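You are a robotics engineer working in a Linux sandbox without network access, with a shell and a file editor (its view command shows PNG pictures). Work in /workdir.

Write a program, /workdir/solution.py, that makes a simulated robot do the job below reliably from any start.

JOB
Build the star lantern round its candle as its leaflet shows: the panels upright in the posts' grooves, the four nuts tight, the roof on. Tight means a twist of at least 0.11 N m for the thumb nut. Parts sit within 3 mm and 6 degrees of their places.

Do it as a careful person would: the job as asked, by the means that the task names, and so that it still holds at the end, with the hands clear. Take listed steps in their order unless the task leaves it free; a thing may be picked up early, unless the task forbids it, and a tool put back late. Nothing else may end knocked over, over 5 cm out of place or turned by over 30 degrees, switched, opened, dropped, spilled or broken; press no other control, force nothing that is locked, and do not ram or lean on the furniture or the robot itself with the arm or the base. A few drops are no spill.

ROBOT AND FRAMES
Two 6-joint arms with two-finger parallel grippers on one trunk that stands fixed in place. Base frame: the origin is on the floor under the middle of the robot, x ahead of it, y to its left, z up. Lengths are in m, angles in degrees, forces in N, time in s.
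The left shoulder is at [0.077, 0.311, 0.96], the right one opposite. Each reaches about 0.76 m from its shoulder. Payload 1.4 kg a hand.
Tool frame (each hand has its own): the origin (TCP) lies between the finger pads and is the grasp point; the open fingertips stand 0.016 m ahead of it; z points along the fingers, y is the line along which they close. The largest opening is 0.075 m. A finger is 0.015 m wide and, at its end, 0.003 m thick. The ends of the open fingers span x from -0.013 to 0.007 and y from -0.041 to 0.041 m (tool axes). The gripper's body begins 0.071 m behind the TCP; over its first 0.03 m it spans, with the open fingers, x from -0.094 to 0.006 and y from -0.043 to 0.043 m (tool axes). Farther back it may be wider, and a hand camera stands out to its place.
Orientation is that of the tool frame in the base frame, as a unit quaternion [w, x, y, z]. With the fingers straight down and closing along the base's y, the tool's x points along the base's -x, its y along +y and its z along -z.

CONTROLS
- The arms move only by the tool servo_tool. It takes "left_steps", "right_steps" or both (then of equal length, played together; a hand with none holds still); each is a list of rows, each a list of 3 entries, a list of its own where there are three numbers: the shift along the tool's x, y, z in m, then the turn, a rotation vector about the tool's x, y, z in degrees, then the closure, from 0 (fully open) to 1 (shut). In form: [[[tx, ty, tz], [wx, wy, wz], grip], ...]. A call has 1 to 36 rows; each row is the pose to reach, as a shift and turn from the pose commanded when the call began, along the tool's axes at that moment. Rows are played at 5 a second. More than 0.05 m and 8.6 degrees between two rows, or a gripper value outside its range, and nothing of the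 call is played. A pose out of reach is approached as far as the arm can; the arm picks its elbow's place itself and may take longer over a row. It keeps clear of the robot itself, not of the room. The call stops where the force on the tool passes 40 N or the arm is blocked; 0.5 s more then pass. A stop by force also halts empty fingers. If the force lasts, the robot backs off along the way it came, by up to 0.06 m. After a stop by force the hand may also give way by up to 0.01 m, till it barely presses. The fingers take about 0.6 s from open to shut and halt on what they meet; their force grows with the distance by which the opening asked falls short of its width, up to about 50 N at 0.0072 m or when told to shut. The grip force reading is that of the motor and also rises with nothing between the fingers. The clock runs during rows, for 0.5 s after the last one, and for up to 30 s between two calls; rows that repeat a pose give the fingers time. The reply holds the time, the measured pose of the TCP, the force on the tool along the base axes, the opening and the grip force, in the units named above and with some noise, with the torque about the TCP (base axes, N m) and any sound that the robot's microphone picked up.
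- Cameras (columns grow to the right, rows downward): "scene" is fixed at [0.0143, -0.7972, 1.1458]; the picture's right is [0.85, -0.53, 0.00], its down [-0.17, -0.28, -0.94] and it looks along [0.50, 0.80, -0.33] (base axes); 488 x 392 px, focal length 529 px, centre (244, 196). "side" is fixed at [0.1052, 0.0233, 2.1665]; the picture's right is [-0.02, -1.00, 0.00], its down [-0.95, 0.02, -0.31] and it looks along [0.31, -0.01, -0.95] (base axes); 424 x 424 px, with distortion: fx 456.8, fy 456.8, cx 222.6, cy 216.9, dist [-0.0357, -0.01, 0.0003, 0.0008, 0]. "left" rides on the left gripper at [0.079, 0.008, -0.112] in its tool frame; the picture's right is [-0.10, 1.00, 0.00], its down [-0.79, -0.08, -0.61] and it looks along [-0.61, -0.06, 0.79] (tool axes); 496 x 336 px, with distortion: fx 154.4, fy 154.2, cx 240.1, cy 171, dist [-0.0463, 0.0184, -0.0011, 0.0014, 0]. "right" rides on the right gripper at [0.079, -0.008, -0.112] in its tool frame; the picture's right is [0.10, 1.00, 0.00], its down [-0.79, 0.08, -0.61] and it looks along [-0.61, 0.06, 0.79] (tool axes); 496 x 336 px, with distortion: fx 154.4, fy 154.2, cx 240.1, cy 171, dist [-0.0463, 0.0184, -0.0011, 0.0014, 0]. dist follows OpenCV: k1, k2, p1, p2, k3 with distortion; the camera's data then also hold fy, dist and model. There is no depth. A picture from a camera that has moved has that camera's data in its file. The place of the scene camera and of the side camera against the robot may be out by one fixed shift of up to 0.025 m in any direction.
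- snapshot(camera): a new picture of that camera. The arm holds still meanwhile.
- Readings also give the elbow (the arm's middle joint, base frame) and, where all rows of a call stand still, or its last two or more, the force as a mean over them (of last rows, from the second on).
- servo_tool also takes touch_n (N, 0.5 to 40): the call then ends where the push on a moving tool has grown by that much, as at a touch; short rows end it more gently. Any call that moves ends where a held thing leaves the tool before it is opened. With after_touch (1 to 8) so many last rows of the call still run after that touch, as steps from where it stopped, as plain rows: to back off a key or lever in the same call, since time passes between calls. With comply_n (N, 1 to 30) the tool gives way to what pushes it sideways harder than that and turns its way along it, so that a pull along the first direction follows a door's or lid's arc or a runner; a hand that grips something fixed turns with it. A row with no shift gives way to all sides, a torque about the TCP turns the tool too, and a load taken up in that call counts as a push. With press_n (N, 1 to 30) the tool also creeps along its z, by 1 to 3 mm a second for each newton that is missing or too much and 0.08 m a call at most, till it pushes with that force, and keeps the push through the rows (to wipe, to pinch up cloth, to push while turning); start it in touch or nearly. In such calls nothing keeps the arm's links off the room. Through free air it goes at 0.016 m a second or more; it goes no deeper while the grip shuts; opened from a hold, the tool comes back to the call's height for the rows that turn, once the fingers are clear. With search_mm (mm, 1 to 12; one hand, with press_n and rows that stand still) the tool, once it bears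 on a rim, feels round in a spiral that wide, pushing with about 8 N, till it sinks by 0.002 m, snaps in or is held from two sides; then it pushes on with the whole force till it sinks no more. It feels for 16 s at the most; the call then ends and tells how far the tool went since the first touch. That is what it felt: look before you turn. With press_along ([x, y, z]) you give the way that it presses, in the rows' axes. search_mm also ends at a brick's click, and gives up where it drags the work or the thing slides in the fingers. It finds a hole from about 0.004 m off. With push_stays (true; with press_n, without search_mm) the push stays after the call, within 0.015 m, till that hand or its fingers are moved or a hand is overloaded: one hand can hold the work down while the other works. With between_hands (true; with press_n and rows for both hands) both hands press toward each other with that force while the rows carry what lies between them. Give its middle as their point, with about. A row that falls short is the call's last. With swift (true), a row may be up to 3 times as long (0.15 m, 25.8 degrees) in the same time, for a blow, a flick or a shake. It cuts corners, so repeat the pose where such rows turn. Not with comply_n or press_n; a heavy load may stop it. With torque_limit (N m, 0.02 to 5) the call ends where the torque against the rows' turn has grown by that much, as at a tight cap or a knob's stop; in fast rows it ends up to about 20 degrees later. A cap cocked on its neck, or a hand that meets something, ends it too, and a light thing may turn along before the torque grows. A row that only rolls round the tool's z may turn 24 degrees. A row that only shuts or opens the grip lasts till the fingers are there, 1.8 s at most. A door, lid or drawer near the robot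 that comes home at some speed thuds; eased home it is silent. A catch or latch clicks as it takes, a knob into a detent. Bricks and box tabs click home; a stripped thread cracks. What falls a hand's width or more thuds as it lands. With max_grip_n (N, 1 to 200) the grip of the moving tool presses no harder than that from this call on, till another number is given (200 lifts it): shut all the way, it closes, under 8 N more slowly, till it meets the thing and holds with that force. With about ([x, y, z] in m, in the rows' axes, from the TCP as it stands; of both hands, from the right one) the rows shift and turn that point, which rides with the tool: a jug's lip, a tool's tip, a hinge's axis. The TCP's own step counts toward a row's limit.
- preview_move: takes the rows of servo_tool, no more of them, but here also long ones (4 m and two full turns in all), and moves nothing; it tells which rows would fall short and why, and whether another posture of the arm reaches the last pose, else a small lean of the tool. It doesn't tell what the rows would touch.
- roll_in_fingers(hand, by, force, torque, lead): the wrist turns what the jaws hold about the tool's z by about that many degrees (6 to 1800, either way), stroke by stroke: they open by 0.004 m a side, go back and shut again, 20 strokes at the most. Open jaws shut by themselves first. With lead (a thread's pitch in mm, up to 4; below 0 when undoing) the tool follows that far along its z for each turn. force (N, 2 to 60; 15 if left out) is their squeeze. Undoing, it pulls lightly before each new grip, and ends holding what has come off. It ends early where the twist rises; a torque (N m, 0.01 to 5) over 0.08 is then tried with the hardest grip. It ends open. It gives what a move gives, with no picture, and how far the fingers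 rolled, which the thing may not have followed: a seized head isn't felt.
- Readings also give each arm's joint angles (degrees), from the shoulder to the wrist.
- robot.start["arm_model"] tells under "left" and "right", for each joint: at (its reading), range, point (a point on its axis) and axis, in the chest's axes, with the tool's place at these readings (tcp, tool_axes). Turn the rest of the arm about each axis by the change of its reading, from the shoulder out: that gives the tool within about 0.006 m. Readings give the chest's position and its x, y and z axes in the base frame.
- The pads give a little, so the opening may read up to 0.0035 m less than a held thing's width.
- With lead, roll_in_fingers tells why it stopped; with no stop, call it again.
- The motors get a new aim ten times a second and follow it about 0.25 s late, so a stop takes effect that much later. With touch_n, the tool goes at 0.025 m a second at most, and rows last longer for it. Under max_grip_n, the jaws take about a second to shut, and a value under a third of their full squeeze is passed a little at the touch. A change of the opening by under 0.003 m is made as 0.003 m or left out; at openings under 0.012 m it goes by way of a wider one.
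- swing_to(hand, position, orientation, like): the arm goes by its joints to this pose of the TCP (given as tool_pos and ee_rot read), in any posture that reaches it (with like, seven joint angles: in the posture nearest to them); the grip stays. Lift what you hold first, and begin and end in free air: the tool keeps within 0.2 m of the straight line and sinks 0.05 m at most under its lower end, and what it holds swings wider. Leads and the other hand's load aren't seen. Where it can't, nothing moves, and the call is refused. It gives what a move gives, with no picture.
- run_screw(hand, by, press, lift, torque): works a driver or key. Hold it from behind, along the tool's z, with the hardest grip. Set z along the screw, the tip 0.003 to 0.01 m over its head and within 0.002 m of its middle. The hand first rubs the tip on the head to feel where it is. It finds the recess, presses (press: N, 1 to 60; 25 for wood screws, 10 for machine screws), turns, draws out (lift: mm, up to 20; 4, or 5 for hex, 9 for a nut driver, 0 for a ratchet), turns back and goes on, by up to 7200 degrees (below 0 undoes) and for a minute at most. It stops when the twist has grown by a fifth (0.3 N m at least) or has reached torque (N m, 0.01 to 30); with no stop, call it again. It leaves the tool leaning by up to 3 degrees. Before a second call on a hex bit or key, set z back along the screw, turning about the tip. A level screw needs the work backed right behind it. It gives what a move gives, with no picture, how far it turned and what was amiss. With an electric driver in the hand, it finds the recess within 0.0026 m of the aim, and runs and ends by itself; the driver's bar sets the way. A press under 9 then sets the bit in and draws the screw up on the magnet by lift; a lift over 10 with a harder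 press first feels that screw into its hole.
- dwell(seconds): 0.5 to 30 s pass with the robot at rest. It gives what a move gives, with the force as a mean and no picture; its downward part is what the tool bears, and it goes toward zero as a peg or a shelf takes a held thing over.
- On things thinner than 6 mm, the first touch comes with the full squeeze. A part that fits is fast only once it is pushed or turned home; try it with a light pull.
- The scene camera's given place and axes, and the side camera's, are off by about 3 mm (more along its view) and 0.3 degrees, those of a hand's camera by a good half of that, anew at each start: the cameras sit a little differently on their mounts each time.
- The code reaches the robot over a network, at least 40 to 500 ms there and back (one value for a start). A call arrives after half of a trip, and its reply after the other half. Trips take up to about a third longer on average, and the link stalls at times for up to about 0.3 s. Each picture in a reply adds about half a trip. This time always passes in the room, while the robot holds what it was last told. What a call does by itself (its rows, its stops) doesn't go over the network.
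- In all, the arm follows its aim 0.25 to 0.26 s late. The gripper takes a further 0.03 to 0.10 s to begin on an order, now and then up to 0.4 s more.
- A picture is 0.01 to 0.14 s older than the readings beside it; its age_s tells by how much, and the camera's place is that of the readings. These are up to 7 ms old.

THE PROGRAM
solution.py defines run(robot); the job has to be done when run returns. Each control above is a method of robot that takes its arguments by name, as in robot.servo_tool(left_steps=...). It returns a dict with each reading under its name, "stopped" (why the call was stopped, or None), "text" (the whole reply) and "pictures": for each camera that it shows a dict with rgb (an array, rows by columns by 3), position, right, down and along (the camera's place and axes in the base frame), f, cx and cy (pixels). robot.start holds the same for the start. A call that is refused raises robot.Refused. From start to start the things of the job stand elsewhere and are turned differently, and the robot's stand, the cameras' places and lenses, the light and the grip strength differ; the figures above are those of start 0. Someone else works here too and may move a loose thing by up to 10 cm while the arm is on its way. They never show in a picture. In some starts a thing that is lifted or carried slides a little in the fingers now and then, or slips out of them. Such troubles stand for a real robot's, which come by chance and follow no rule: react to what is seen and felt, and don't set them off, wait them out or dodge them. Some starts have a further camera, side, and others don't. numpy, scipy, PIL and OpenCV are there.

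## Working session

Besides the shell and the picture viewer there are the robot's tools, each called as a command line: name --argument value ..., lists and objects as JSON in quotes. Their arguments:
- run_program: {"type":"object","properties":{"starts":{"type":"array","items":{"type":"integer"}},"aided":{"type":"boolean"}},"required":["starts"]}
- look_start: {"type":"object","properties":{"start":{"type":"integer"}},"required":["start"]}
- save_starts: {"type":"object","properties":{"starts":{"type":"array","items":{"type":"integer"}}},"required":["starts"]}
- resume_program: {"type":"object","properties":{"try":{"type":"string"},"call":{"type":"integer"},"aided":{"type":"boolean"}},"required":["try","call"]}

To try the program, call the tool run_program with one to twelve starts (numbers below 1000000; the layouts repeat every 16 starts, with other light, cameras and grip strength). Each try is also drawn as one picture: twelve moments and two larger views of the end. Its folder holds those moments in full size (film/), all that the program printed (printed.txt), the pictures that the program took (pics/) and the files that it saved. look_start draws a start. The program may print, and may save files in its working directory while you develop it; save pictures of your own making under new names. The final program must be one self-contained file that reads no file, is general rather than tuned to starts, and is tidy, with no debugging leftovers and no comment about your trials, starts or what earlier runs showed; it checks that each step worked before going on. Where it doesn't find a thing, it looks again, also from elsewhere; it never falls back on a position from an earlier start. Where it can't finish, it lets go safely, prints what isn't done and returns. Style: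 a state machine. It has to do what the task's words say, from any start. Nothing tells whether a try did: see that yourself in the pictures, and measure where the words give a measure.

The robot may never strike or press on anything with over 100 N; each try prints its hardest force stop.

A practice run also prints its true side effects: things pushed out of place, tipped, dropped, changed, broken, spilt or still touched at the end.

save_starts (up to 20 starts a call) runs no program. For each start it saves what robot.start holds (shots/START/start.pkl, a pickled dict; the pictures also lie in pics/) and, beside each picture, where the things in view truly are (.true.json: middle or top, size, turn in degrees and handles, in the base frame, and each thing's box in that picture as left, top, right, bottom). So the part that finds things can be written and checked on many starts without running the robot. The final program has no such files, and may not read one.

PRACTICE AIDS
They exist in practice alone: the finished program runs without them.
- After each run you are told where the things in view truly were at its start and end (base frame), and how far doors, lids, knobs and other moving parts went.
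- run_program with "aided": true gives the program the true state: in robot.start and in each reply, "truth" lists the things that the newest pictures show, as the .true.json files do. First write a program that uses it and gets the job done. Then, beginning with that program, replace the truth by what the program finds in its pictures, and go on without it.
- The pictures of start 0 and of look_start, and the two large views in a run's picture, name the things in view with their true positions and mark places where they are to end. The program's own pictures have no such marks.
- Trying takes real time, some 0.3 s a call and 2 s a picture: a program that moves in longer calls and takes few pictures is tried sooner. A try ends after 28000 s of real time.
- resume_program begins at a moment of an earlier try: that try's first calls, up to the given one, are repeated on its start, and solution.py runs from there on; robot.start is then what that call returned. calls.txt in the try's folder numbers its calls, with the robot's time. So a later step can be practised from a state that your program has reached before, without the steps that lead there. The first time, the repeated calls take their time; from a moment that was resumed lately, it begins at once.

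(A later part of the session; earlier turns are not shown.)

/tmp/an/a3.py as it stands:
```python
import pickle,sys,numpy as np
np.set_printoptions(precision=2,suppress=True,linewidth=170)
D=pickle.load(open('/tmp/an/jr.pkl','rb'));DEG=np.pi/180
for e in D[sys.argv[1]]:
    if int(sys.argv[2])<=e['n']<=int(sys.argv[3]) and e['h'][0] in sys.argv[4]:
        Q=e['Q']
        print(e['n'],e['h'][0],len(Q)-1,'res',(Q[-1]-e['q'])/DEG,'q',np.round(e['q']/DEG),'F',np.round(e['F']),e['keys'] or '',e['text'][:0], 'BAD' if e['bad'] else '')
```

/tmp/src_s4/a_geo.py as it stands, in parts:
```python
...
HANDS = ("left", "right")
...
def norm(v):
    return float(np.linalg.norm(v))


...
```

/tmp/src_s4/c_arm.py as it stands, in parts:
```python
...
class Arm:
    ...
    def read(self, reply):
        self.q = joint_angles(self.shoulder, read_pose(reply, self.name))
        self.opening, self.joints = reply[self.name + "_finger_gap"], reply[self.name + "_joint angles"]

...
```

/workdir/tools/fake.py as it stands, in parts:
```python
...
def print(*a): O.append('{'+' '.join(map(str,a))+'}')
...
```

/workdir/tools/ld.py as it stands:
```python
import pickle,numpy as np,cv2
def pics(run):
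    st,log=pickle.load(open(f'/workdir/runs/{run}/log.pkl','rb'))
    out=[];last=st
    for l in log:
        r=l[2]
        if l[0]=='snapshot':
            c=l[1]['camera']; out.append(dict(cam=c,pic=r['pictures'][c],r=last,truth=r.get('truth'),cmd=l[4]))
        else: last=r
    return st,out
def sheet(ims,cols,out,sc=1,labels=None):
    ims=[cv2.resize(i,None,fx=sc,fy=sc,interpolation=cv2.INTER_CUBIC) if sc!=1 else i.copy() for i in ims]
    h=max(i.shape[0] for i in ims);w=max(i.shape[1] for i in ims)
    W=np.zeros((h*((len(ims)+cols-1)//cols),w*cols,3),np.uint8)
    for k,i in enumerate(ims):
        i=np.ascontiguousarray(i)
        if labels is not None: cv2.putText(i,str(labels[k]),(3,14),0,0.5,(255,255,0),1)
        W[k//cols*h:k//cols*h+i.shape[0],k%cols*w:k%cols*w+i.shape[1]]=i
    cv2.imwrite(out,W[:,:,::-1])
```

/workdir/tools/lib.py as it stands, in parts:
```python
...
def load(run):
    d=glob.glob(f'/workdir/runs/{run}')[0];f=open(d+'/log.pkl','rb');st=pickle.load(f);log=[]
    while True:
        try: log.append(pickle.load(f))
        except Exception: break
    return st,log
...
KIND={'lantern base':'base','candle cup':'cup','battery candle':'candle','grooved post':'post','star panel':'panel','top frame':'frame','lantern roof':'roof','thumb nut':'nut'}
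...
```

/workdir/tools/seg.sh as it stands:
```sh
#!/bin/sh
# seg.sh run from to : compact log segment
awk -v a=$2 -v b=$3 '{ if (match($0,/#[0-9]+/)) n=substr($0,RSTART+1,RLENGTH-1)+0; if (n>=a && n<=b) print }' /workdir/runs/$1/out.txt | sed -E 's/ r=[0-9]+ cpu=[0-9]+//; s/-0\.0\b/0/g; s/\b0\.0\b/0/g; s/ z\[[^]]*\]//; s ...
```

```bash
cd /workdir; tools/seg.sh 014_start43 478 500 150; echo; tools/seg.sh 014_start45 436 456 150; echo; tools/seg.sh 014_start32 440 485 150 | tail -22
```

```text
L480 lr goal[-0.5 1.0 9.7 0.2 0 0.3] in[-0.3 0 0.7 -0.1 -0.2 -0.3] m[0.59 0.94] T[366 133 880] yaw-116 t0
L483 lr goal[0.1 0.8 10.3 0.2 0 0.4] in[-0.3 0 0.7 -0.1 -0.2 -0.3] m[0.56 0.94] T[366 133 881] yaw-116 t0
L486 lr goal[0.2 0.8 10.4 0 0.1 0.1] in[-0.3 0 0.7 -0.1 -0.2 -0.3] m[0.58 0.94] T[366 133 881] yaw-116 t0
L489 lr goal[0.4 0.3 10.8 0 0 0] in[-0.3 0 0.7 -0.1 -0.2 -0.3] m[0.57 0.94] T[366 132 881] yaw-116 t0
#489 t=1292 insert roof
M490 [1.2] [1.6 -1.6 7.5] aim[1.1 -1.2 5.5] F[1 -1 3]
M491 [] [-0.5 -0.1 7.9] aim[-0.6 0.1 -2.7] F[-2 0 -2]
M492 [1.6] [2.7 -2.3 7.3] aim[1.9 -1.6 8.7] F[-1 0 4]
L494 lr goal[2.9 -2.3 7.5 -0.8 -0.7 0.5] in[-0.3 0 0.7 -0.2 -0.1 -0.3] m[0.51 0.93] T[369 130 878] yaw-115 t0
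M495 [] [-1.1 0.2 9.8] aim[-1.2 0.4 -0.8] F[1 0 0]
M496 [2.2] [3.5 -2.3 7.5] aim[2.6 -1.5 8.8] F[-4 0 3]
M497 [] [-1.3 -0.7 9.7] aim[-1.3 -0.6 -0.9] F[-3 1 -2]
M498 [1.6] [2.6 -3.0 7.4] aim[1.8 -2.2 8.7] F[1 -1 4]
L500 lr goal[2.3 -3.0 7.4 -0.9 -0.8 0.4] in[-0.2 0 0.6 -0.2 -0.1 -0.4] m[0.47 0.93] T[368 130 878] yaw-114 t0
setback in insert: the roof does not go in
#500 t=1323 recover roof

L436 rl goal[-0.7 0.2 12.9 0.1 -0.1 0.1] in[-0.6 0.2 -0.6 -0.2 0.1 -0.1] m[0.59 0.93] T[341 78 883] yaw157 t0
L439 rl goal[-1.3 0.1 9.9 -0.1 0.1 0.2] in[-0.5 0.2 -0.6 -0.2 0.2 -0.1] m[0.58 0.92] T[341 78 880] yaw157 t0
L442 rl goal[-1.6 -0.1 12.5 -0.1 0.1 0.1] in[-0.5 0.2 -0.6 -0.2 0.2 -0.1] m[0.59 0.93] T[340 78 883] yaw157 t0
L445 rl goal[-0.6 0.1 12.3 0 0 0] in[-0.5 0.2 -0.6 -0.2 0.3 -0.1] m[0.53 0.92] T[341 78 883] yaw156 t1
#445 t=1075 insert roof
M446 [1.2] [1.1 1.4 8.7] aim[0.7 1.1 5.4] F[2 4 3]
M447 [] [-0.3 -0.6 12.0] aim[-0.3 -0.6 0.4] F[-3 -3 -0]
M448 [1.6] [1.9 2.0 8.1] aim[1.4 1.6 8.4] F[1 3 4]
L450 rl goal[1.6 2.0 8.5 0.6 -0.8 0.4] in[-0.5 0.2 -0.6 -0.2 0.3 -0.1] m[0.30 0.91] T[343 79 879] yaw156 t2
M451 [] [-0.4 -0.9 10.2] aim[-0.1 -0.6 -1.4] F[7 9 2]
M452 [2.2] [1.9 2.5 8.4] aim[1.5 1.9 8.7] F[-0 -0 2]
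M453 [] [-1.0 0.4 12.6] aim[-1.0 0.5 1.2] F[2 2 0]
M454 [1.6] [1.4 0.7 8.5] aim[0.9 0.4 9.1] F[0 1 2]
L456 rl goal[0.7 1.0 8.4 0.3 -0.6 0.2] in[1.8 0.3 -1.3 -0.2 3.9 0.6] m[0.33 0.91] T[342 78 879] yaw155 t2
setback in insert: the roof does not go in
#456 t=1103 recover roof

L447 r grasp[0 2.4 2.7 -0.2 0 -0.3] m[0.53 0.90] T[396 -503 762] yaw-164 t0
L449 r grasp[1.0 2.4 3.9 -0.2 0.1 -0.1] m[0.52 0.90] T[396 -503 762] yaw-164 t0
L451 r grasp[0.3 2.0 3.3 -0.2 0.1 -0.1] m[0.52 0.90] T[396 -503 762] yaw-164 t0
L456 r goal[43.5 -619.4 -98.5 0.1 1.2 -92.4] in[0 0 -3.9 0 0.7 0] m[0.62 0.91] T[397 -501 772] yaw-164 t0
#456 t=1204 carry roof
#459 t=1218 align roof
L462 rl goal[2.8 -1.9 34.8 0.9 -0.7 -0.4] in[-0.7 0 -3.2 0.1 -0.1 0.1] m[0.63 0.92] T[385 117 905] yaw-72 t1
L465 rl goal[-0.9 -0.5 14.1 0.1 -0.2 0.2] in[-0.7 0 -3.2 0.1 -0.2 0.1] m[0.50 0.92] T[381 119 885] yaw-71 t0
L468 rl goal[-1.4 -1.2 8.8 -0.1 0 0.3] in[-0.8 0 -3.1 0.1 -0.2 0.1] m[0.51 0.91] T[381 118 879] yaw-71 t0
L471 rl goal[-1.5 -1.0 8.4 -0.1 0.1 0.2] in[-0.8 0 -3.1 0.1 -0.2 0.2] m[0.52 0.91] T[381 118 879] yaw-71 t0
L474 rl goal[-1.2 -0.6 11.5 0 0 0.2] in[-0.8 0 -3.1 0.1 -0.2 0.2] m[0.52 0.91] T[381 119 882] yaw-71 t0
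#474 t=1240 insert roof
M475 [1.2] [0.1 0.2 2.5] aim[0.1 0.1 0] F[-3 -3 -3]
M476 [1.6] [-0.1 0.9 0.8] aim[-0.2 0.7 3.2] F[6 7 2]
L478 rl goal[0.5 0.8 0.8 0.1 0 0.4] in[-0.8 0 -3.5 0 0 0.2] m[0.38 0.89] T[383 120 871] yaw-71 t0
#478 t=1252 release roof
L483 lr goal[0.5 0.4 1.0 0 -0.2 -0.2] m[0.41 0.88] T[383 120 871] yaw-71 t0
#483 t=1257 check roof
#483 t=1257 choose roof
#483 t=1257 finish roof
the lantern is built
end 485 None
```

```bash
cd /workdir; export OMP_NUM_THREADS=1 OPENBLAS_NUM_THREADS=1; tools/seg.sh 014_start43 470 478 150; python tools/sh.py 014_start43 3 60 4 476r 477r 489r 476 477 494r
```

```text
L470 l goal[-34.8 -316.2 -89.7 0.8 0.7 -4.2] in[0 0.1 0.3 0 0.4 -0.1] m[0.59 0.94] T[338 -184 780] yaw-120 t1
#470 t=1254 carry roof
#471 t=1260 align roof
L474 lr goal[-1.7 -0.1 30.3 -0.4 -0.8 0] in[-0.4 0 0.8 0 -0.2 -0.2] m[0.67 0.93] T[364 132 901] yaw-116 t1
L477 lr goal[-1.3 1.4 9.1 0.2 0 0.3] in[-0.3 0 0.7 0 -0.2 -0.2] m[0.60 0.94] T[365 133 879] yaw-116 t0
```

View /workdir/o.png

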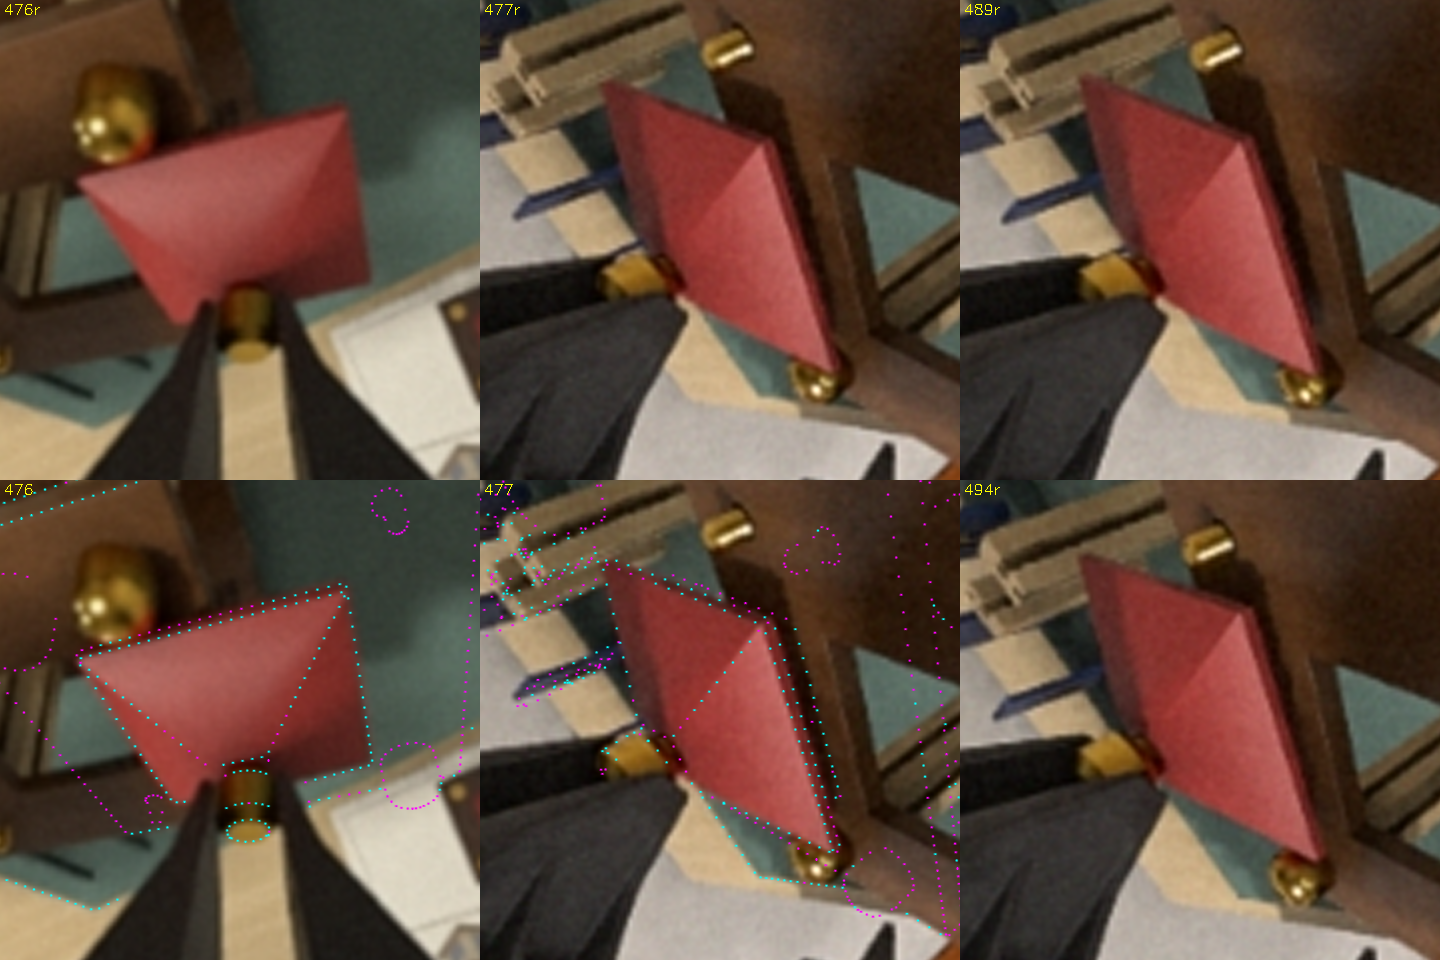

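```bash
cd /workdir; export OMP_NUM_THREADS=1 OPENBLAS_NUM_THREADS=1; python tools/sh.py 014_start45 2 90 3 444 445; cp o.png /tmp/o1.png; python tools/sh.py 014_start47 2 90 3 635 636; python - <<'EOF'
import cv2,numpy as np
a,b=cv2.imread('/tmp/o1.png'),cv2.imread('/workdir/o.png');cv2.imwrite('/workdir/o.png',np.vstack([a,b]))
EOF
```

```text
(no output)
```

View /workdir/o.png

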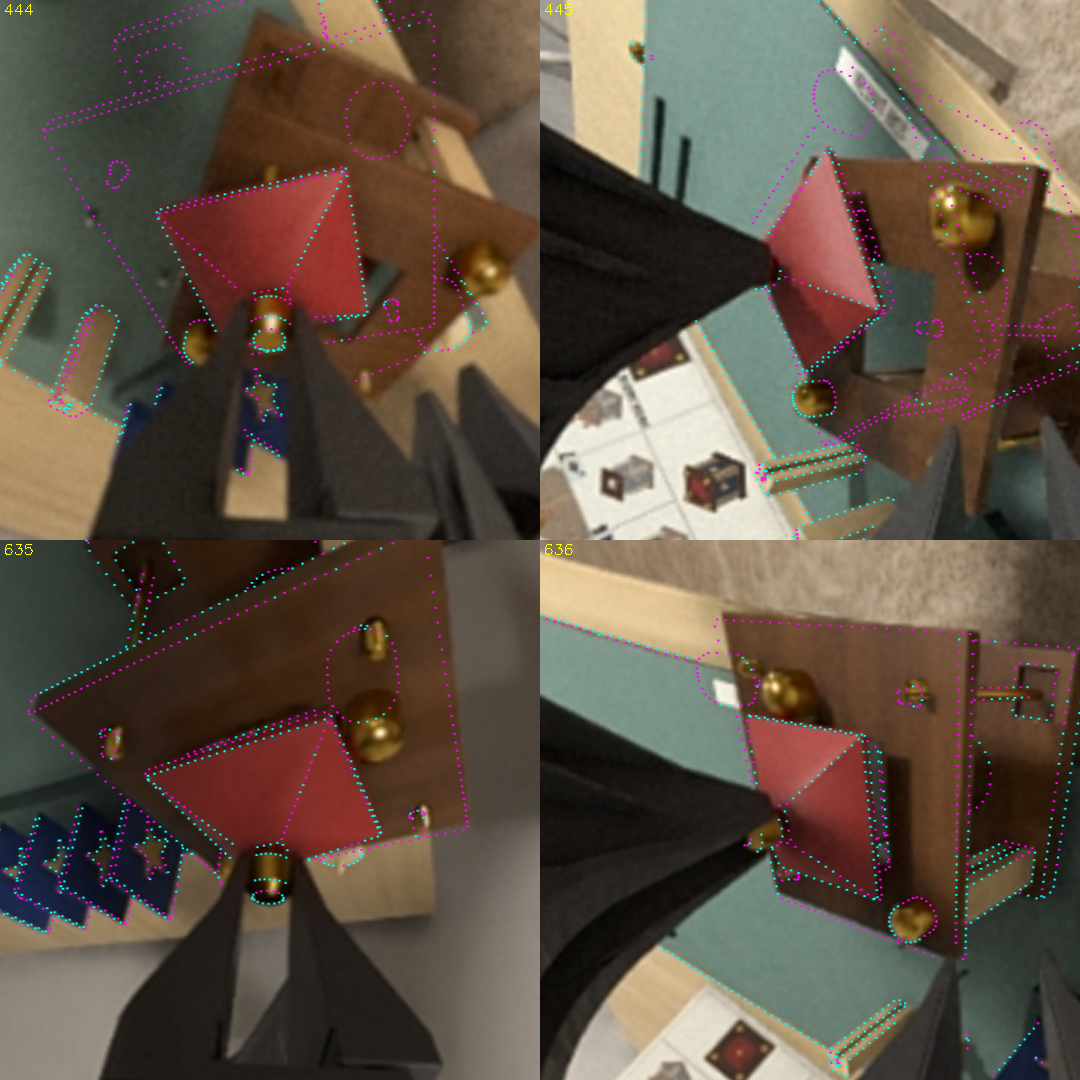

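```bash
cd /workdir; tools/seg.sh 014_start47 484 512 140; echo; tools/seg.sh 014_start43 410 440 140; echo; tools/seg.sh 014_start32 1 500 140 | grep -A8 -B2 "thread nut" | head -26
```

```text
L485 l grasp[-3.7 0 -50.3 0.2 -0.1 -0.1] m[0.54 0.76] T[382 -12 757] yaw97 t0
L487 l grasp[-0.6 0.3 -2.2 0.1 0 -1.3] m[0.39 0.76] T[382 -12 757] yaw97 t0
L489 l grasp[-0.3 0.5 -1.3 0 0 0] m[0.45 0.77] T[382 -12 757] yaw97 t0
L493 l goal[7.7 -83.3 -101.3 -0.2 0.2 -34.4] in[-0.3 0.1 0.4 0 0.2 0] m[0.39 0.74] T[381 -10 770] yaw90 t0
#493 t=1184 carry nut
#494 t=1189 align nut
L495 l goal[0 -0.5 14.9 -0.2 -0.1 -0.5] in[-0.3 0.1 0.4 0 0.5 0] m[0.27 0.76] T[376 72 887] yaw124 t0
L497 l goal[0.4 1.2 5.7 0.1 0 0.2] in[-0.3 0.1 0.3 0 0.5 0] m[0.25 0.76] T[376 74 877] yaw125 t1
L499 l goal[0.7 0.2 5.3 -0.1 -0.1 0.1] in[-0.3 0.1 0.3 0 0.6 0] m[0.25 0.76] T[377 73 876] yaw125 t1
#499 t=1198 thread nut
M500 [1.0] [-0.4 -0.2 1.3] aim[-0.4 -0.2 3.8] F[-4 3 1]
L501 l goal[0.2 0.3 1.6 -0.4 0 0.1] in[-0.3 0.2 0.3 0 0.9 0] m[0.25 0.75] T[376 73 873] yaw125 t1 base[397.3 139.1] -150.0
#505 t=1214 screw nut
L507 l goal[0 0 -4.2 0 0 0] m[0.07 0.15] T[375 100 864] yaw-90 t0 base[398.0 136.9] -152.2
lim stroke 0 h=-4.18 range -108 114
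grip#509 stop=None M[0.01 0.04 -0.04] F[-0 -0 1] roll-105.2 lag[-0.3 -0.5 0.3 0 -0.1 0] grip12.3
turn#510 stop=None M[-0.01 -0.05 0.01] F[-1 -0 -0] roll104.6 lag[-2.7 0.7 -0.1 0.2 0.6 0] grip12.0

L411 r m[0.39 0.80] T[274 -102 757] yaw-86 t0
#411 t=1108 plan nut
#411 t=1108 take nut left seat=2 at[272 -107 758] tilt0 yaw-1 tool 0/0 slant0 open29 stop0
L415 l grasp[0.3 4.7 -47.7 -0.1 0 -0.8] m[0.57 0.70] T[274 -102 757] yaw-86 t0
L417 l grasp[-0.8 -0.2 -2.2 0.2 -0.3 -0.4] m[0.49 0.76] T[274 -102 757] yaw-86 t0
L419 l grasp[-0.4 0.2 -1.3 0.1 0 0.3] m[0.47 0.75] T[274 -102 757] yaw-86 t0
L423 l goal[-165.7 -215.6 -102.9 -0.3 0.7 -123.3] in[-0.2 0.1 -0.2 0 0.4 0] m[0.37 0.72] T[274 -101 769] yaw-86 t0
#423 t=1138 carry nut
#425 t=1148 align nut
L426 l goal[-0.6 -0.4 14.4 0 -0.3 -0.4] in[-0.2 0.1 -0.3 0 0.4 0] m[0.39 0.71] T[435 115 887] yaw36 t0
L428 l goal[-0.1 0.4 5.5 0 -0.1 0] in[-0.2 0.1 -0.4 0 0.5 0] m[0.40 0.70] T[436 117 877] yaw37 t1
#428 t=1153 thread nut
M429 [1.0] [-0.6 -0.2 -3.0] aim[-0.6 -0.3 -0.6] F[0 1 -1]
L430 l goal[-0.6 0.3 -3.2 0.1 0.2 0.1] in[-0.2 0.1 -0.4 0 0.5 0] m[0.39 0.72] T[435 116 868] yaw37 t1 base[379.3 103.0] -39.8
#435 t=1173 screw nut
L437 l goal[0 0 -4.3 0 0 0] m[0.00 0.00] T? base[379.1 102.5] -39.9
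rif stroke 0 h=-4.29 range -114 114
TEXT t: 1188.7 | left_tool_pos: [0.4387, 0.1264, 0.8763] | left_ee_rot: [-0.025, -0.044, 0.999, 0.003] | left_contact_force: [-2.1, 0.6, -1.
keys ['left_mean force', 'right_mean force', 'fingers rolled', 'strokes']
rif#440 stop=the jaws are shut, and hold nothing M[0.00 -0.02 0.04] F[-2 1 -1] roll-26.6 lag[0 0 0 0 0 0] grip5.1

L235 l goal[-0.3 -1.2 6.6 -0.1 -0.1 -0.1] in[-0.2 0.1 0.7 0 -0.7 0] m[0.20 0.70] T[371 163 878] yaw28 t1
L237 l goal[0.4 -0.1 5.5 0.1 0.1 0.1] in[-0.2 0.1 0.7 0 -0.8 0] m[0.18 0.70] T[371 164 877] yaw29 t1
#237 t=554 thread nut
M238 [1.0] [-0.4 0.5 -2.7] aim[-0.4 0.5 -0.2] F[-0 -0 -0]
L239 l goal[-0.6 -0.1 -2.7 0.2 -0.1 0.1] in[-0.2 0.1 0.7 0 -0.9 0] m[0.13 0.65] T[370 164 869] yaw30 t0 base[413.3 131.1] 91.3
#243 t=570 screw nut
L245 l goal[-0.2 0.1 -3.0 0 0 0] m[0.27 0.66] T[370 164 868] yaw-166 t0 base[412.5 131.5] 91.0
own stroke 0 h=-2.98 range -114 120
grip#246 stop=None M[-0.04 -0.01 -0.03] F[-1 1 -0] roll-110.1 lag[-1.2 1.3 -0.6 0.1 0.3 0.1] grip12.3
turn#247 stop=None M[-0.02 -0.03 0.10] F[1 -1 -0] roll109.3 lag[-1.9 2.0 -0.5 0.9 0.3 0.6] grip10.1
L251 l goal[-0.1 0 -2.9 0 0 0] m[0.23 0.64] T[369 167 868] yaw-28 t0 base[411.0 134.0] 90.5
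--
L389 lr goal[-1.5 -1.1 6.5 -0.1 0.2 -0.1] in[-0.8 0.2 -0.6 -0.1 -0.6 0] m[0.30 0.68] T?
L392 lr goal[-1.0 0.2 5.9 -0.1 0.1 -0.1] in[-0.8 0.3 -0.6 -0.1 -0.5 0] m[0.33 0.66] T?
#392 t=929 thread nut
M393 [1.0] [0.4 -0.2 -2.3] aim[0.4 -0.2 0.2] F[-1 2 -1]
L395 lr goal[0.4 0 -2.2 0 -0.2 0.2] in[-0.8 0.3 -0.6 -0.1 -0.6 0] m[0.26 0.64] T? base[377.4 142.1] 37.7
#400 t=950 screw nut
L402 l goal[0 0.1 -2.5 0 0 0] m[0.24 0.79] T? base[378.2 142.1] 35.4
rif stroke 0 h=-2.50 range -114 114
TEXT t: 995.5 | left_tool_pos: [0.3658, 0.0676, 0.8738] | left_ee_rot: [-0.018, 0.986, 0.164, 0.004] | left_contact_force: [1.2, 0.4, 0.3] |
keys ['fingers rolled', 'strokes']
rif#405 stop=the arm has no room for the strokes M[-0.10 0.00 0.00] F[1 0 0] roll117.3 lag[0 0 0 0 0 0] grip12.4
```

```bash
cd /workdir; export OMP_NUM_THREADS=1 OPENBLAS_NUM_THREADS=1; python tools/sh.py 014_start43 3 50 4 428 430 437; cp o.png /tmp/o1.png; python tools/sh.py 014_start47 3 50 4 499 501 507; python - <<'EOF'
import cv2,numpy as np
a,b=cv2.imread('/tmp/o1.png'),cv2.imread('/workdir/o.png');cv2.imwrite('/workdir/o.png',np.vstack([a,b]))
EOF
python /tmp/an/a3.py 014_start43 429 437 l;python /tmp/an/a3.py 014_start47 500 507 l; for r in runs/014_*; do grep -A2 "thread nut" $r/out.txt | grep -E "move#" | sed "s/^/${r##*start}/"; done
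```

```text
429 l 26 res [ 0.09 -0.19  0.   -0.16  0.13  0.19] q [ -20.   36.   81.   66.    0. -101.] F [ 0.  1. -1.]   
432 l 32 res [ 0.05 -0.26 -0.08 -0.02  0.03  0.18] q [-30.  35.  83.  65.   2. 109.] F [-1. -0. -0.]   
433 l 1 res [-0.02  0.02 -0.03  0.03 -0.16 -0.02] q [-30.  35.  83.  65.   2. 109.] F [ 0.  0. -0.]   
434 l 1 res [ 0.01  0.01 -0.05  0.03 -0.    0.01] q [-30.  35.  83.  65.   2. 109.] F [ 0. -0. -1.]   
435 l 1 res [ 0.05 -0.   -0.02  0.02 -0.    0.05] q [-30.  35.  83.  65.   2. 109.] F [0. 0. 0.]   
436 l 20 res [-0.04 -0.25  0.08 -0.16 -0.05 -0.31] q [ -20.   35.   84.   65.    1. -108.] F [-1.  0. -1.]   
500 l 26 res [ 0.02  0.6   0.03 -0.41  0.04  0.13] q [-30.  28.  92.  59.  -0. -92.] F [-4.  3.  1.]   
502 l 31 res [-0.45 -0.21 -0.05 -0.79  2.2   0.6 ] q [-41.  25.  96.  59.  -1. 104.] F [ 2. -0.  1.]   
503 l 1 res [-0.1  -0.11  0.14 -0.24  0.53  0.05] q [-41.  26.  96.  59.  -1. 104.] F [-1.  1. -1.]   
504 l 1 res [-0.15 -0.04  0.06  0.01  0.26 -0.01] q [-41.  26.  96.  58.  -1. 104.] F [0. 0. 0.]   
505 l 1 res [-0.01 -0.09  0.15 -0.04  0.25  0.25] q [-41.  26.  96.  59.  -1. 104.] F [ 2. -0. -0.]   
506 l 20 res [ 0.06 -0.24  0.26 -0.24 -0.01 -0.45] q [ -30.   26.   96.   57.    0. -105.] F [ 2. -0. -1.]   
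32   move#238 [1.0] [-0.4 0.5 -2.7] aim[-0.4 0.5 -0.2] F[-0 -0 -0]
32   move#393 [1.0] [0.4 -0.2 -2.3] aim[0.4 -0.2 0.2] F[-1 2 -1]
34   move#108 [1.0] [0.5 0.7 -2.8] aim[0.4 0.6 -0.3] F[-0 -0 -1]
39   move#304 [1.0] [-0.4 0.7 -2.4] aim[-0.4 0.8 0.0] F[-2 1 0]
39   move#404 [1.0] [-0.1 0.5 -1.4] aim[-0.1 0.6 1.1] F[-1 1 -0]
40   move#103 [1.0] [-0.4 -0.0 -1.8] aim[-0.5 0.0 0.7] F[-2 2 -0]
40   move#165 [1.0] [0.1 0.6 -1.6] aim[-0.1 0.5 0.9] F[0 -0 -0]
43   move#237 [1.0] [0.5 -0.4 0.7] aim[0.4 -0.4 3.1] F[1 -1 2]
43   move#429 [1.0] [-0.6 -0.2 -3.0] aim[-0.6 -0.3 -0.6] F[0 1 -1]
44   move#91 [1.0] [-0.9 -0.8 -1.9] aim[-0.8 -0.5 0.6] F[-0 -2 -1]
44   move#111 [1.0] [-0.1 -0.6 -3.2] aim[-0.1 -0.5 -0.7] F[0 -1 -0]
44   move#127 [1.0] [-0.5 -0.4 -3.1] aim[-0.5 -0.2 -0.6] F[1 0 -1]
44   move#170 [1.0] [0.9 0.1 0.9] aim[0.9 0.4 3.4] F[1 0 1]
45   move#249 [1.0] [-0.1 -0.2 -0.9] aim[0.0 -0.3 1.6] F[1 1 0]
45   move#294 [1.0] [0.2 0.6 -1.7] aim[0.4 0.6 0.8] F[-1 1 -0]
47   move#340 [1.0] [-0.0 0.7 -2.0] aim[0.0 0.7 0.5] F[1 -1 1]
47   move#500 [1.0] [-0.4 -0.2 1.3] aim[-0.4 -0.2 3.8] F[-4 3 1]
```

View /workdir/o.png

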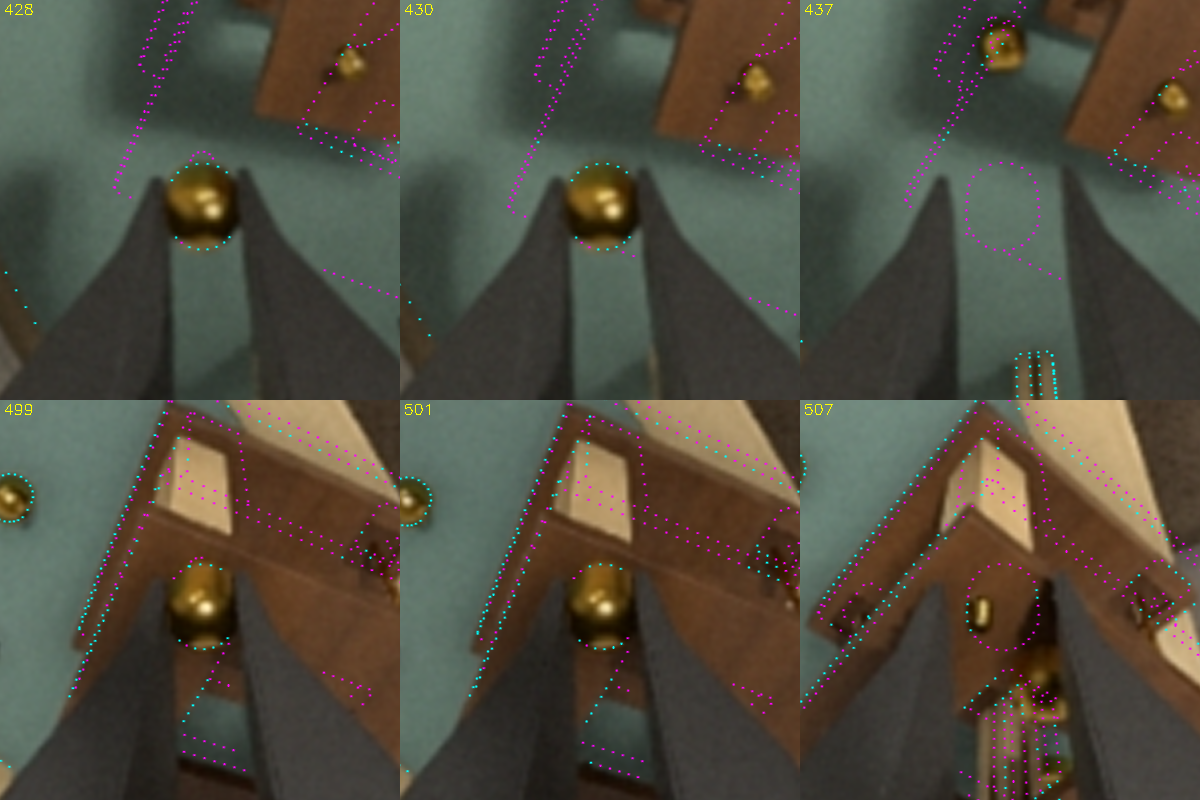

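```bash
cd /workdir; export OMP_NUM_THREADS=1 OPENBLAS_NUM_THREADS=1; cat > tools/jumps.py <<'EOF'
# things whose true place jumped between two sightings while no hand was near
exec(open('/workdir/tools/lib.py').read())
def stream(f):
    f=open(f,'rb')
    while True:
        try: yield pickle.load(f)
        except Exception: return
for d in sorted(glob.glob('/workdir/runs/'+sys.argv[1])):
    S=stream(d+'/log.pkl');st=next(S);seen={};near={};last=dict(st);out=[]
    for n,(name,k,r) in enumerate(S,1):
        last.update(r)
        if r.get('stopped') and 'left the tool' in r['stopped']: out.append(f'#{n} SLIP')
        snd=[l for l in r['text'].split('\n') if l.startswith('sound') or 'heard' in l]
        if snd: out.append(f'#{n} {snd[0][:50]}')
        tr=r.get('truth') if name=='snapshot' else None
        for key,(c,m,y) in seen.items():
            for h in HANDS:
                if norm(np.array(last[h+'_tool_pos'])-c)<.085: near[key]=True
        for t in tr or []:
            key=t.get('id',t['name']);c=np.array(t['centre'])
            same=[q for q in seen if q[0]==t['name']]
            best=min(same,key=lambda q:norm(seen[q][0]-c),default=None)
            multi=KIND[t['name']] in('post','panel','nut')
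            if best is None or (multi and norm(seen[best][0]-c)>.004 and n<45 and len(same)<4): seen[t['name'],len(same)]=(c,n,t['yaw']);continue
            if multi and norm(seen[best][0]-c)>.004:
                cur=[np.array(x['centre']) for x in tr if x['name']==t['name']]
                free=[q for q in same if min(norm(seen[q][0]-x) for x in cur)>.004]
                best=min(free or same,key=lambda q:norm(seen[q][0]-c)-.2*near.get(q,False))
            dd=norm(seen[best][0]-c)
            if dd>.006 and not near.get(best): out.append(f'#{seen[best][1]}-{n} {KIND[t["name"]]} {dd*1e3:.0f}mm')
            seen[best]=(c,n,t['yaw']);near[best]=min(norm(np.array(last[h+'_tool_pos'])-c) for h in HANDS)<.085
    print(d[-2:],'; '.join(out)[:600])
EOF
python tools/jumps.py '014_*'
```

```text
32 #278-285 post 7mm; #321-326 base 10mm; #321-326 post 20mm; #326-331 post 15mm; #331-336 post 12mm; #336-341 post 14mm; #402-409 post 121mm; #402-409 nut 12mm; #409-416 post 121mm
34 #171-181 base 13mm; #199-204 base 10mm; #204-209 base 14mm; #209-214 base 14mm; #214-219 base 11mm; #275-277 nut 10mm; #281-283 nut 8mm
35 #98-104 base 9mm; #104-106 base 8mm; #106-111 base 11mm
37 
38 #149 SLIP
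39 #540-544 post 6mm; #540-544 nut 7mm; #549-554 base 8mm; #549-554 post 113mm; #549-554 nut 18mm
40 #199-206 base 7mm; #199-206 nut 9mm; #213-219 nut 7mm
41 
43 #323-327 base 57mm; #323-327 cup 19mm; #323-327 post 109mm; #341-343 base 37mm; #341-343 cup 6mm; #341-343 post 28mm; #341-343 post 54mm; #341-343 frame 55mm; #343-345 base 37mm; #343-345 post 28mm; #343-345 post 54mm; #343-345 frame 55mm; #362-364 base 32mm; #362-364 post 41mm; #362-364 frame 33mm; #364-367 post 25mm; #372-374 base 13mm; #372-374 post 19mm; #372-374 post 17mm; #372-374 frame 13mm; #377-379 base 11mm; #377-379 post 12mm; #377-379 post 12mm; #377-379 frame 11mm; #387-390 frame 10mm; #434 heard: thud
44 #265-270 base 20mm
45 #368-374 post 111mm; #368-374 nut 15mm; #374-379 base 11mm; #374-379 post 22mm; #374-379 nut 22mm; #379-384 base 13mm; #379-384 post 25mm; #379-384 nut 25mm; #384-389 base 16mm; #384-389 post 29mm; #384-389 nut 29mm; #389-394 base 15mm; #389-394 post 119mm; #389-394 nut 26mm; #394-400 post 10mm; #394-400 nut 10mm
47 #419-425 base 7mm; #419-425 post 15mm; #425-430 base 8mm; #425-430 post 20mm; #430-435 base 6mm; #430-435 post 17mm; #435-440 post 14mm; #440-445 post 9mm
```

```bash
cd /workdir; tools/seg.sh 014_start38 140 175 150; echo; tools/seg.sh 014_start47 264 312 130 | grep -v -E "choose|plan"; echo; tools/seg.sh 014_start41 430 452 130| grep -v -E "choose|plan"; echo;  tools/seg.sh 014_start32 424 446 130| grep -v -E "choose|plan"
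```

```text
L141 l m[0.46 0.70] T[515 210 791] yaw-90 t0
L143 l m[0.05 0.60] T[515 210 791] yaw-90 t0
#143 t=323 plan post
#143 t=323 take post left seat=3 at[504 219 788] tilt0 yaw-57 tool 0/0 slant0 open32 stop0
L146 l grasp[1.3 1.0 -46.6 -0.4 -0.1 -0.8] m[0.20 0.72] T[515 210 791] yaw-90 t0
L148 l grasp[0.3 -0.2 0.4 0.2 0.1 -0.2] m[0.14 0.82] T[516 210 792] yaw-90 t1
setback in take: stopped in row 2 (left hand): the held thing left the tool; the commanded pose is now the measured one
#149 t=340 recover post
#152 t=344 choose post
#152 t=344 search post
L155 l
L157 l
L159 l
#159 t=357 choose post
#159 t=357 inspect post
L161 l m[0.54 0.76] T[515 210 791] yaw-56 t0
L163 l m[0.44 0.82] T[515 210 791] yaw-56 t0
#163 t=368 plan post
#163 t=368 take post left seat=3 at[504 214 789] tilt0 yaw-57 tool 0/0 slant0 open32 stop0
L166 l grasp[0.9 0.3 -47.9 0.4 -0.4 0.5] m[0.50 0.67] T[515 210 791] yaw-56 t0
L168 l grasp[-0.3 0.6 -0.2 0.1 -0.2 0.1] m[0.51 0.72] T[515 210 791] yaw-56 t0
L172 l goal[139.5 48.9 -5.7 -0.1 -0.3 33.4] in[0.4 0.2 -0.2 0 -0.1 0] m[0.49 0.72] T[514 210 801] yaw-56 t0
#172 t=389 carry post
#173 t=394 align post

L265 lr goal[0.4 0.6 -0.5 0.3 -0.1 0.3] m[0.45 0.90] T[429 131 852] yaw-90 t0
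#265 t=623 check frame
#265 t=623 inspect nut
L268 l m[0.51 0.75] T[455 44 757] yaw167 t0
L270 l m[0.46 0.77] T[455 44 757] yaw167 t0
#270 t=643 take nut left seat=0 at[462 55 757] tilt0 yaw1 tool 0/0 slant0 open29 stop0
L273 l grasp[-2.1 -2.0 -47.7 -0.4 -0.3 0.7] m[0.00 0.00] T[455 44 757] yaw167 t0
setback in take: the nut is not where it was
#273 t=650 recover nut
#273 t=650 search nut
L275 l
L277 l
L280 l
#280 t=669 inspect nut
L282 l m[0.44 0.75] T[455 44 757] yaw167 t0
L284 l m[0.47 0.79] T[455 44 757] yaw167 t0
#284 t=677 take nut left seat=0 at[463 55 757] tilt0 yaw-2 tool 0/0 slant0 open29 stop0
L287 l grasp[-0.5 -2.7 -49.5 -0.2 0.1 0.2] m[0.00 0.00] T[455 44 757] yaw167 t0
setback in take: the nut is not where it was
#287 t=684 recover nut
#287 t=684 search nut
L289 l
L291 l
L293 l
#293 t=698 inspect nut
L295 r m[0.56 0.81] T?
L297 r m[0.31 0.81] T?
#297 t=706 take nut right seat=None at[380 -187 757] tilt0 yaw0 tool 0/0 slant0 open29 stop0
L301 r grasp[0.1 -0.5 -43.6 -0.2 -0.3 0.6] m[0.56 0.78] T?
L303 r grasp[0.4 0.3 -0.4 0 -0.1 -0.3] m[0.44 0.76] T?
L307 r goal[-6.7 -196.8 11.5 -0.1 0.1 75.3] in[-0.5 0 0.5 0 0.3 0] m[0.36 0.72] T?
#307 t=732 carry nut
#308 t=738 put nut
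L309 r goal[2.6 -2.5 16.7 -0.1 0.1 -0.3] in[-0.5 0 0.5 0 0.5 0] m[0.35 0.57] T?
#310 t=743 release nut

L430 lr goal[-0.2 -0.9 -0.5 0.3 -0.2 -0.6] m[0.49 0.79] T[451 71 805] yaw88 t0
#430 t=892 check post
#430 t=892 inspect panel
L432 l m[0.25 0.60] T[515 264 793] yaw-91 t4
L435 l m[0.22 0.76] T[515 264 793] yaw-91 t4
#435 t=908 take panel left seat=3 at[520 256 796] tilt3 yaw90 tool 6/6 slant3 open16 stop0
L439 l grasp[4.0 0.1 -47.1 -0.4 0.3 -0.8] m[0.16 0.28] T[515 264 793] yaw-91 t4
setback in take: the panel is not where it was
#439 t=920 recover panel
#439 t=920 search panel
L441 l
L444 l
L446 l
#446 t=941 inspect panel
L448 l m[0.35 0.60] T[515 264 793] yaw-91 t4
L451 l m[0.44 0.78] T[515 264 793] yaw-91 t4
#451 t=956 take panel left seat=3 at[519 255 795] tilt3 yaw90 tool 6/6 slant3 open16 stop0

#424 t=1141 release nut
L428 lr goal[-0.5 -0.4 -2.8 0.4 -0.3 -0.1] m[0.38 0.81] T?
#428 t=1144 check nut
#428 t=1144 inspect roof
L430 r m[0.01 0.00] T?
L432 r m[0.00 0.00] T?
setback in inspect: the roof is not where it was
#432 t=1152 recover roof
#432 t=1152 search roof
L434 r
L436 r
L438 r
#438 t=1166 inspect roof
L440 r m[0.66 0.92] T[396 -503 762] yaw-164 t0
L442 r m[0.56 0.86] T[396 -503 762] yaw-164 t0
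#442 t=1174 take roof right seat=0 at[422 -484 762] tilt0 yaw17 tool 24/24 slant0 open28 stop0
L445 r grasp[1.6 3.9 -40.5 -0.2 0.3 0.1] m[0.56 0.86] T[396 -503 762] yaw-164 t0
```

```bash
cd /workdir; tools/seg.sh 014_start43 318 400 150 | grep -v -E "choose|plan nut|TEXT|keys"; grep -i -E "moved|someone|slip|slid" runs/014_start*/printed.txt | head; ls runs/014_start43; sed -n 1,3p runs/014_start43/calls.txt | cut -c1-200
```

```text
L318 l goal[-0.1 0.1 -6.8 0 -0.1 0] m[0.13 0.62] T? base[378.6 103.5] -39.8
L323 l goal[-0.2 0 -7.1 0 -0.1 0] m[0.17 0.66] T? base[379.1 103.7] -40.5
hard#324 stop=None M[-0.09 0.02 -0.06] F[0 1 1] roll-105.5 lag[-0.6 0.8 -1.4 0.2 0.4 -0.2] grip58.3
lim0.18#325 stop=None M[-0.02 -0.01 0.16] F[7 -2 2] roll-21.1 lag[8.2 2.5 0.3 0.5 -1.8 1.4] grip58.1
dwell#326 stop=None M[0.01 0.02 0.14] F[2 1 1] roll-21.2 lag[7.9 2.8 0.1 0.5 -1.7 1.5] grip57.5
L327 l goal[-0.3 0.1 -7.3 0 -0.1 0] m[0.06 0.28] T? base[379.3 103.9] -40.5
L331 l goal[0.1 0 -7.0 0 0 0] m[0.05 0.18] T? base[380.2 104.2] -40.2
hard#333 stop=None M[0.01 0.06 -0.03] F[1 -0 0] roll-105.9 lag[3.8 -2.1 0.3 -0.5 -1.0 -0.1] grip58.1
L337 l goal[0 0 -7.1 0 0 0] m[0.04 0.21] T? base[381.0 103.8] -39.7
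#337 t=893 release nut
L341 lr goal[0 -0.2 -7.4 0.1 0.1 0] m[0.12 0.22] T?
#341 t=897 check nut
#341 t=897 inspect nut
L343 l m[0.07 0.46] T[220 29 757] yaw-96 t0
L345 l m[0.49 0.69] T[220 29 757] yaw-96 t0
#345 t=911 take nut left seat=None at[224 27 758] tilt0 yaw-2 tool 12/12 slant0 open29 stop0
L348 l grasp[-5.9 -8.2 -52.0 1.3 -1.8 0.9] m[0.38 0.72] T[220 29 757] yaw-96 t0
L350 l grasp[-14.5 -13.4 -40.4 1.2 -5.7 2.1] m[0.41 0.81] T[220 29 757] yaw-96 t0
L352 l grasp[-15.4 -14.5 -39.7 1.2 -6.0 1.8] m[0.36 0.77] T[220 29 757] yaw-96 t0
L354 l grasp[-15.5 -15.1 -39.7 1.4 -6.2 2.0] m[0.46 0.75] T[220 29 757] yaw-96 t0
setback in take: the nut is not in the fingers
#355 t=939 recover nut
#358 t=944 search nut
L360 l
L362 l
L364 l
#364 t=956 inspect nut
L367 r m[0.09 0.25] T?
L369 r m[0.13 0.76] T?
setback in plan: no way to move the nut
#369 t=976 recover nut
#369 t=976 inspect nut
L372 l m[0.00 0.08] T?
L374 l m[0.01 0.39] T?
setback in inspect: the nut is not where it was
#374 t=1003 recover nut
#374 t=1003 search nut
L377 r
L379 r
L382 r
#382 t=1027 inspect nut
L385 l m[0.32 0.76] T[220 29 757] yaw-96 t0
L387 l m[0.44 0.69] T[220 29 757] yaw-96 t0
#387 t=1045 take nut left seat=None at[221 25 758] tilt0 yaw2 tool 12/12 slant0 open29 stop0
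L390 l grasp[0.2 -1.3 -47.9 -0.1 -0.5 0.5] m[0.45 0.76] T[220 29 757] yaw-96 t0
L392 l grasp[-2.2 -2.0 -21.3 0.2 -1.4 -0.2] m[0.38 0.78] T[220 29 757] yaw-96 t0
L394 l grasp[-1.1 -1.9 -21.2 0 -1.2 -0.1] m[0.36 0.76] T[220 29 757] yaw-96 t0
L396 l grasp[-1.0 -1.7 -20.7 -0.1 -0.9 -0.1] m[0.39 0.76] T[220 29 757] yaw-96 t0
setback in take: the nut is not in the fingers
#397 t=1072 recover nut
#400 t=1077 search nut
calls.txt
film
film.png
log.pkl
out.txt
pics
poses.pkl
printed.txt
s0037.pkl
s0041.pkl
s0050.pkl
s0053.pkl
s0058.pkl
s0063.pkl
s0074.pkl
s0077.pkl
s0082.pkl
s0086.pkl
s0096.pkl
s0103.pkl
s0119.pkl
s0124.pkl
s0129.pkl
s0139.pkl
s0150.pkl
s0159.pkl
s0164.pkl
s0168.pkl
s0177.pkl
s0197.pkl
s0202.pkl
s0207.pkl
s0211.pkl
s0222.pkl
s0236.pkl
s0242.pkl
s0337.pkl
s0341.pkl
s0345.pkl
s0355.pkl
s0358.pkl
s0364.pkl
s0369.pkl
s0374.pkl
s0382.pkl
s0387.pkl
s0397.pkl
s0400.pkl
s0406.pkl
s0411.pkl
s0423.pkl
s0428.pkl
s0435.pkl
s0452.pkl
s0456.pkl
s0460.pkl
s0470.pkl
s0489.pkl
s0500.pkl
s0502.pkl
s0509.pkl
s0520.pkl
s0522.pkl
s0529.pkl
s0540.pkl
s0542.pkl
s0546.pkl
s0551.pkl
s0556.pkl
s0562.pkl
s0566.pkl
s0577.pkl
s0584.pkl
s0595.pkl
s0597.pkl
s0614.pkl
s0625.pkl
s0627.pkl
s0631.pkl
s0636.pkl
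s0641.pkl
s0653.pkl
s0663.pkl
s0674.pkl
s0676.pkl
s0684.pkl
s0695.pkl
s0697.pkl
s0704.pkl
s0715.pkl
s0717.pkl
s0721.pkl
s0726.pkl
s0727.pkl
solution.py
1 2.2 s snapshot
2 2.6 s snapshot
3 5.2 s servo_tool
```

```bash
cd /workdir; export OMP_NUM_THREADS=1 OPENBLAS_NUM_THREADS=1; cat > /tmp/an/a5.py <<'EOF'
exec(open('/workdir/tools/lib.py').read())
for d in sorted(glob.glob('/workdir/runs/014_*')):
    st,log=load(d.split('/')[-1]);o=[]
    for kind in ('roof','cup','candle','frame','base'):
        prev=None
        for n,r in enumerate([st]+[e[2] for e in log]):
            if n and log[n-1][0]!='snapshot': continue
            for t in r.get('truth') or []:
                if KIND[t['name']]==kind:
                    c=np.array(t['centre'])
                    if prev is not None and norm(c-prev[1])>.005:
                        o.append(f'{kind} #{prev[0]}-{n} {np.round((c-prev[1])*1e3).astype(int).tolist()}');prev=False;break
                    prev=(n,c)
            if prev is False: break
    print(d[-2:],'; '.join(o))
EOF
python /tmp/an/a5.py; python tools/sh.py 014_start38 3 50 4 141 143 146; cp o.png /tmp/o1.png; python tools/sh.py 014_start41 3 70 2.86 432 435 439; python - <<'EOF'
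import cv2,numpy as np
a,b=cv2.imread('/tmp/o1.png'),cv2.imread('/workdir/o.png');w=min(a.shape[1],b.shape[1]);cv2.imwrite('/workdir/o.png',np.vstack([a[:,:w],b[:,:w]]))
EOF
```

```text
32 roof #428-430 [-17, -68, -6]; frame #180-185 [0, 1, 14]; base #68-73 [-2, 0, 9]
34 cup #261-265 [-1, 0, 12]; base #52-58 [-1, 1, 11]
35 cup #49-53 [-1, 1, 11]; base #70-76 [0, 1, 12]
37 roof #526-530 [-2, -1, 11]; cup #47-51 [-1, 1, 11]; candle #68-72 [0, 0, 11]; frame #487-492 [-2, -1, 10]; base #112-117 [-4, 1, 9]
38 roof #654-659 [-1, 1, 11]; candle #46-50 [-2, 1, 12]; frame #618-622 [-1, 2, 9]; base #71-77 [0, 4, 9]
39 roof #580-584 [0, -1, 10]; candle #46-50 [1, -1, 12]; frame #236-241 [0, -1, 11]; base #110-116 [-1, -2, 9]
40 cup #289-293 [0, -1, 10]; candle #335-339 [-2, -1, 12]; base #70-76 [-2, -1, 9]
41 candle #446-448 [0, -8, 0]; base #46-52 [-1, -2, 11]
43 roof #466-470 [-1, 2, 9]; cup #323-327 [-18, -6, 0]; frame #173-177 [-1, -1, 10]; base #69-74 [-1, 3, 9]
44 base #49-54 [-1, -3, 7]
45 roof #418-422 [0, 2, 12]; frame #197-201 [-2, 1, 9]; base #94-99 [-3, -2, 8]
47 roof #609-613 [-2, 1, 10]; candle #50-54 [-1, 0, 10]; frame #227-232 [-1, -1, 10]; base #128-134 [-1, 2, 8]
```

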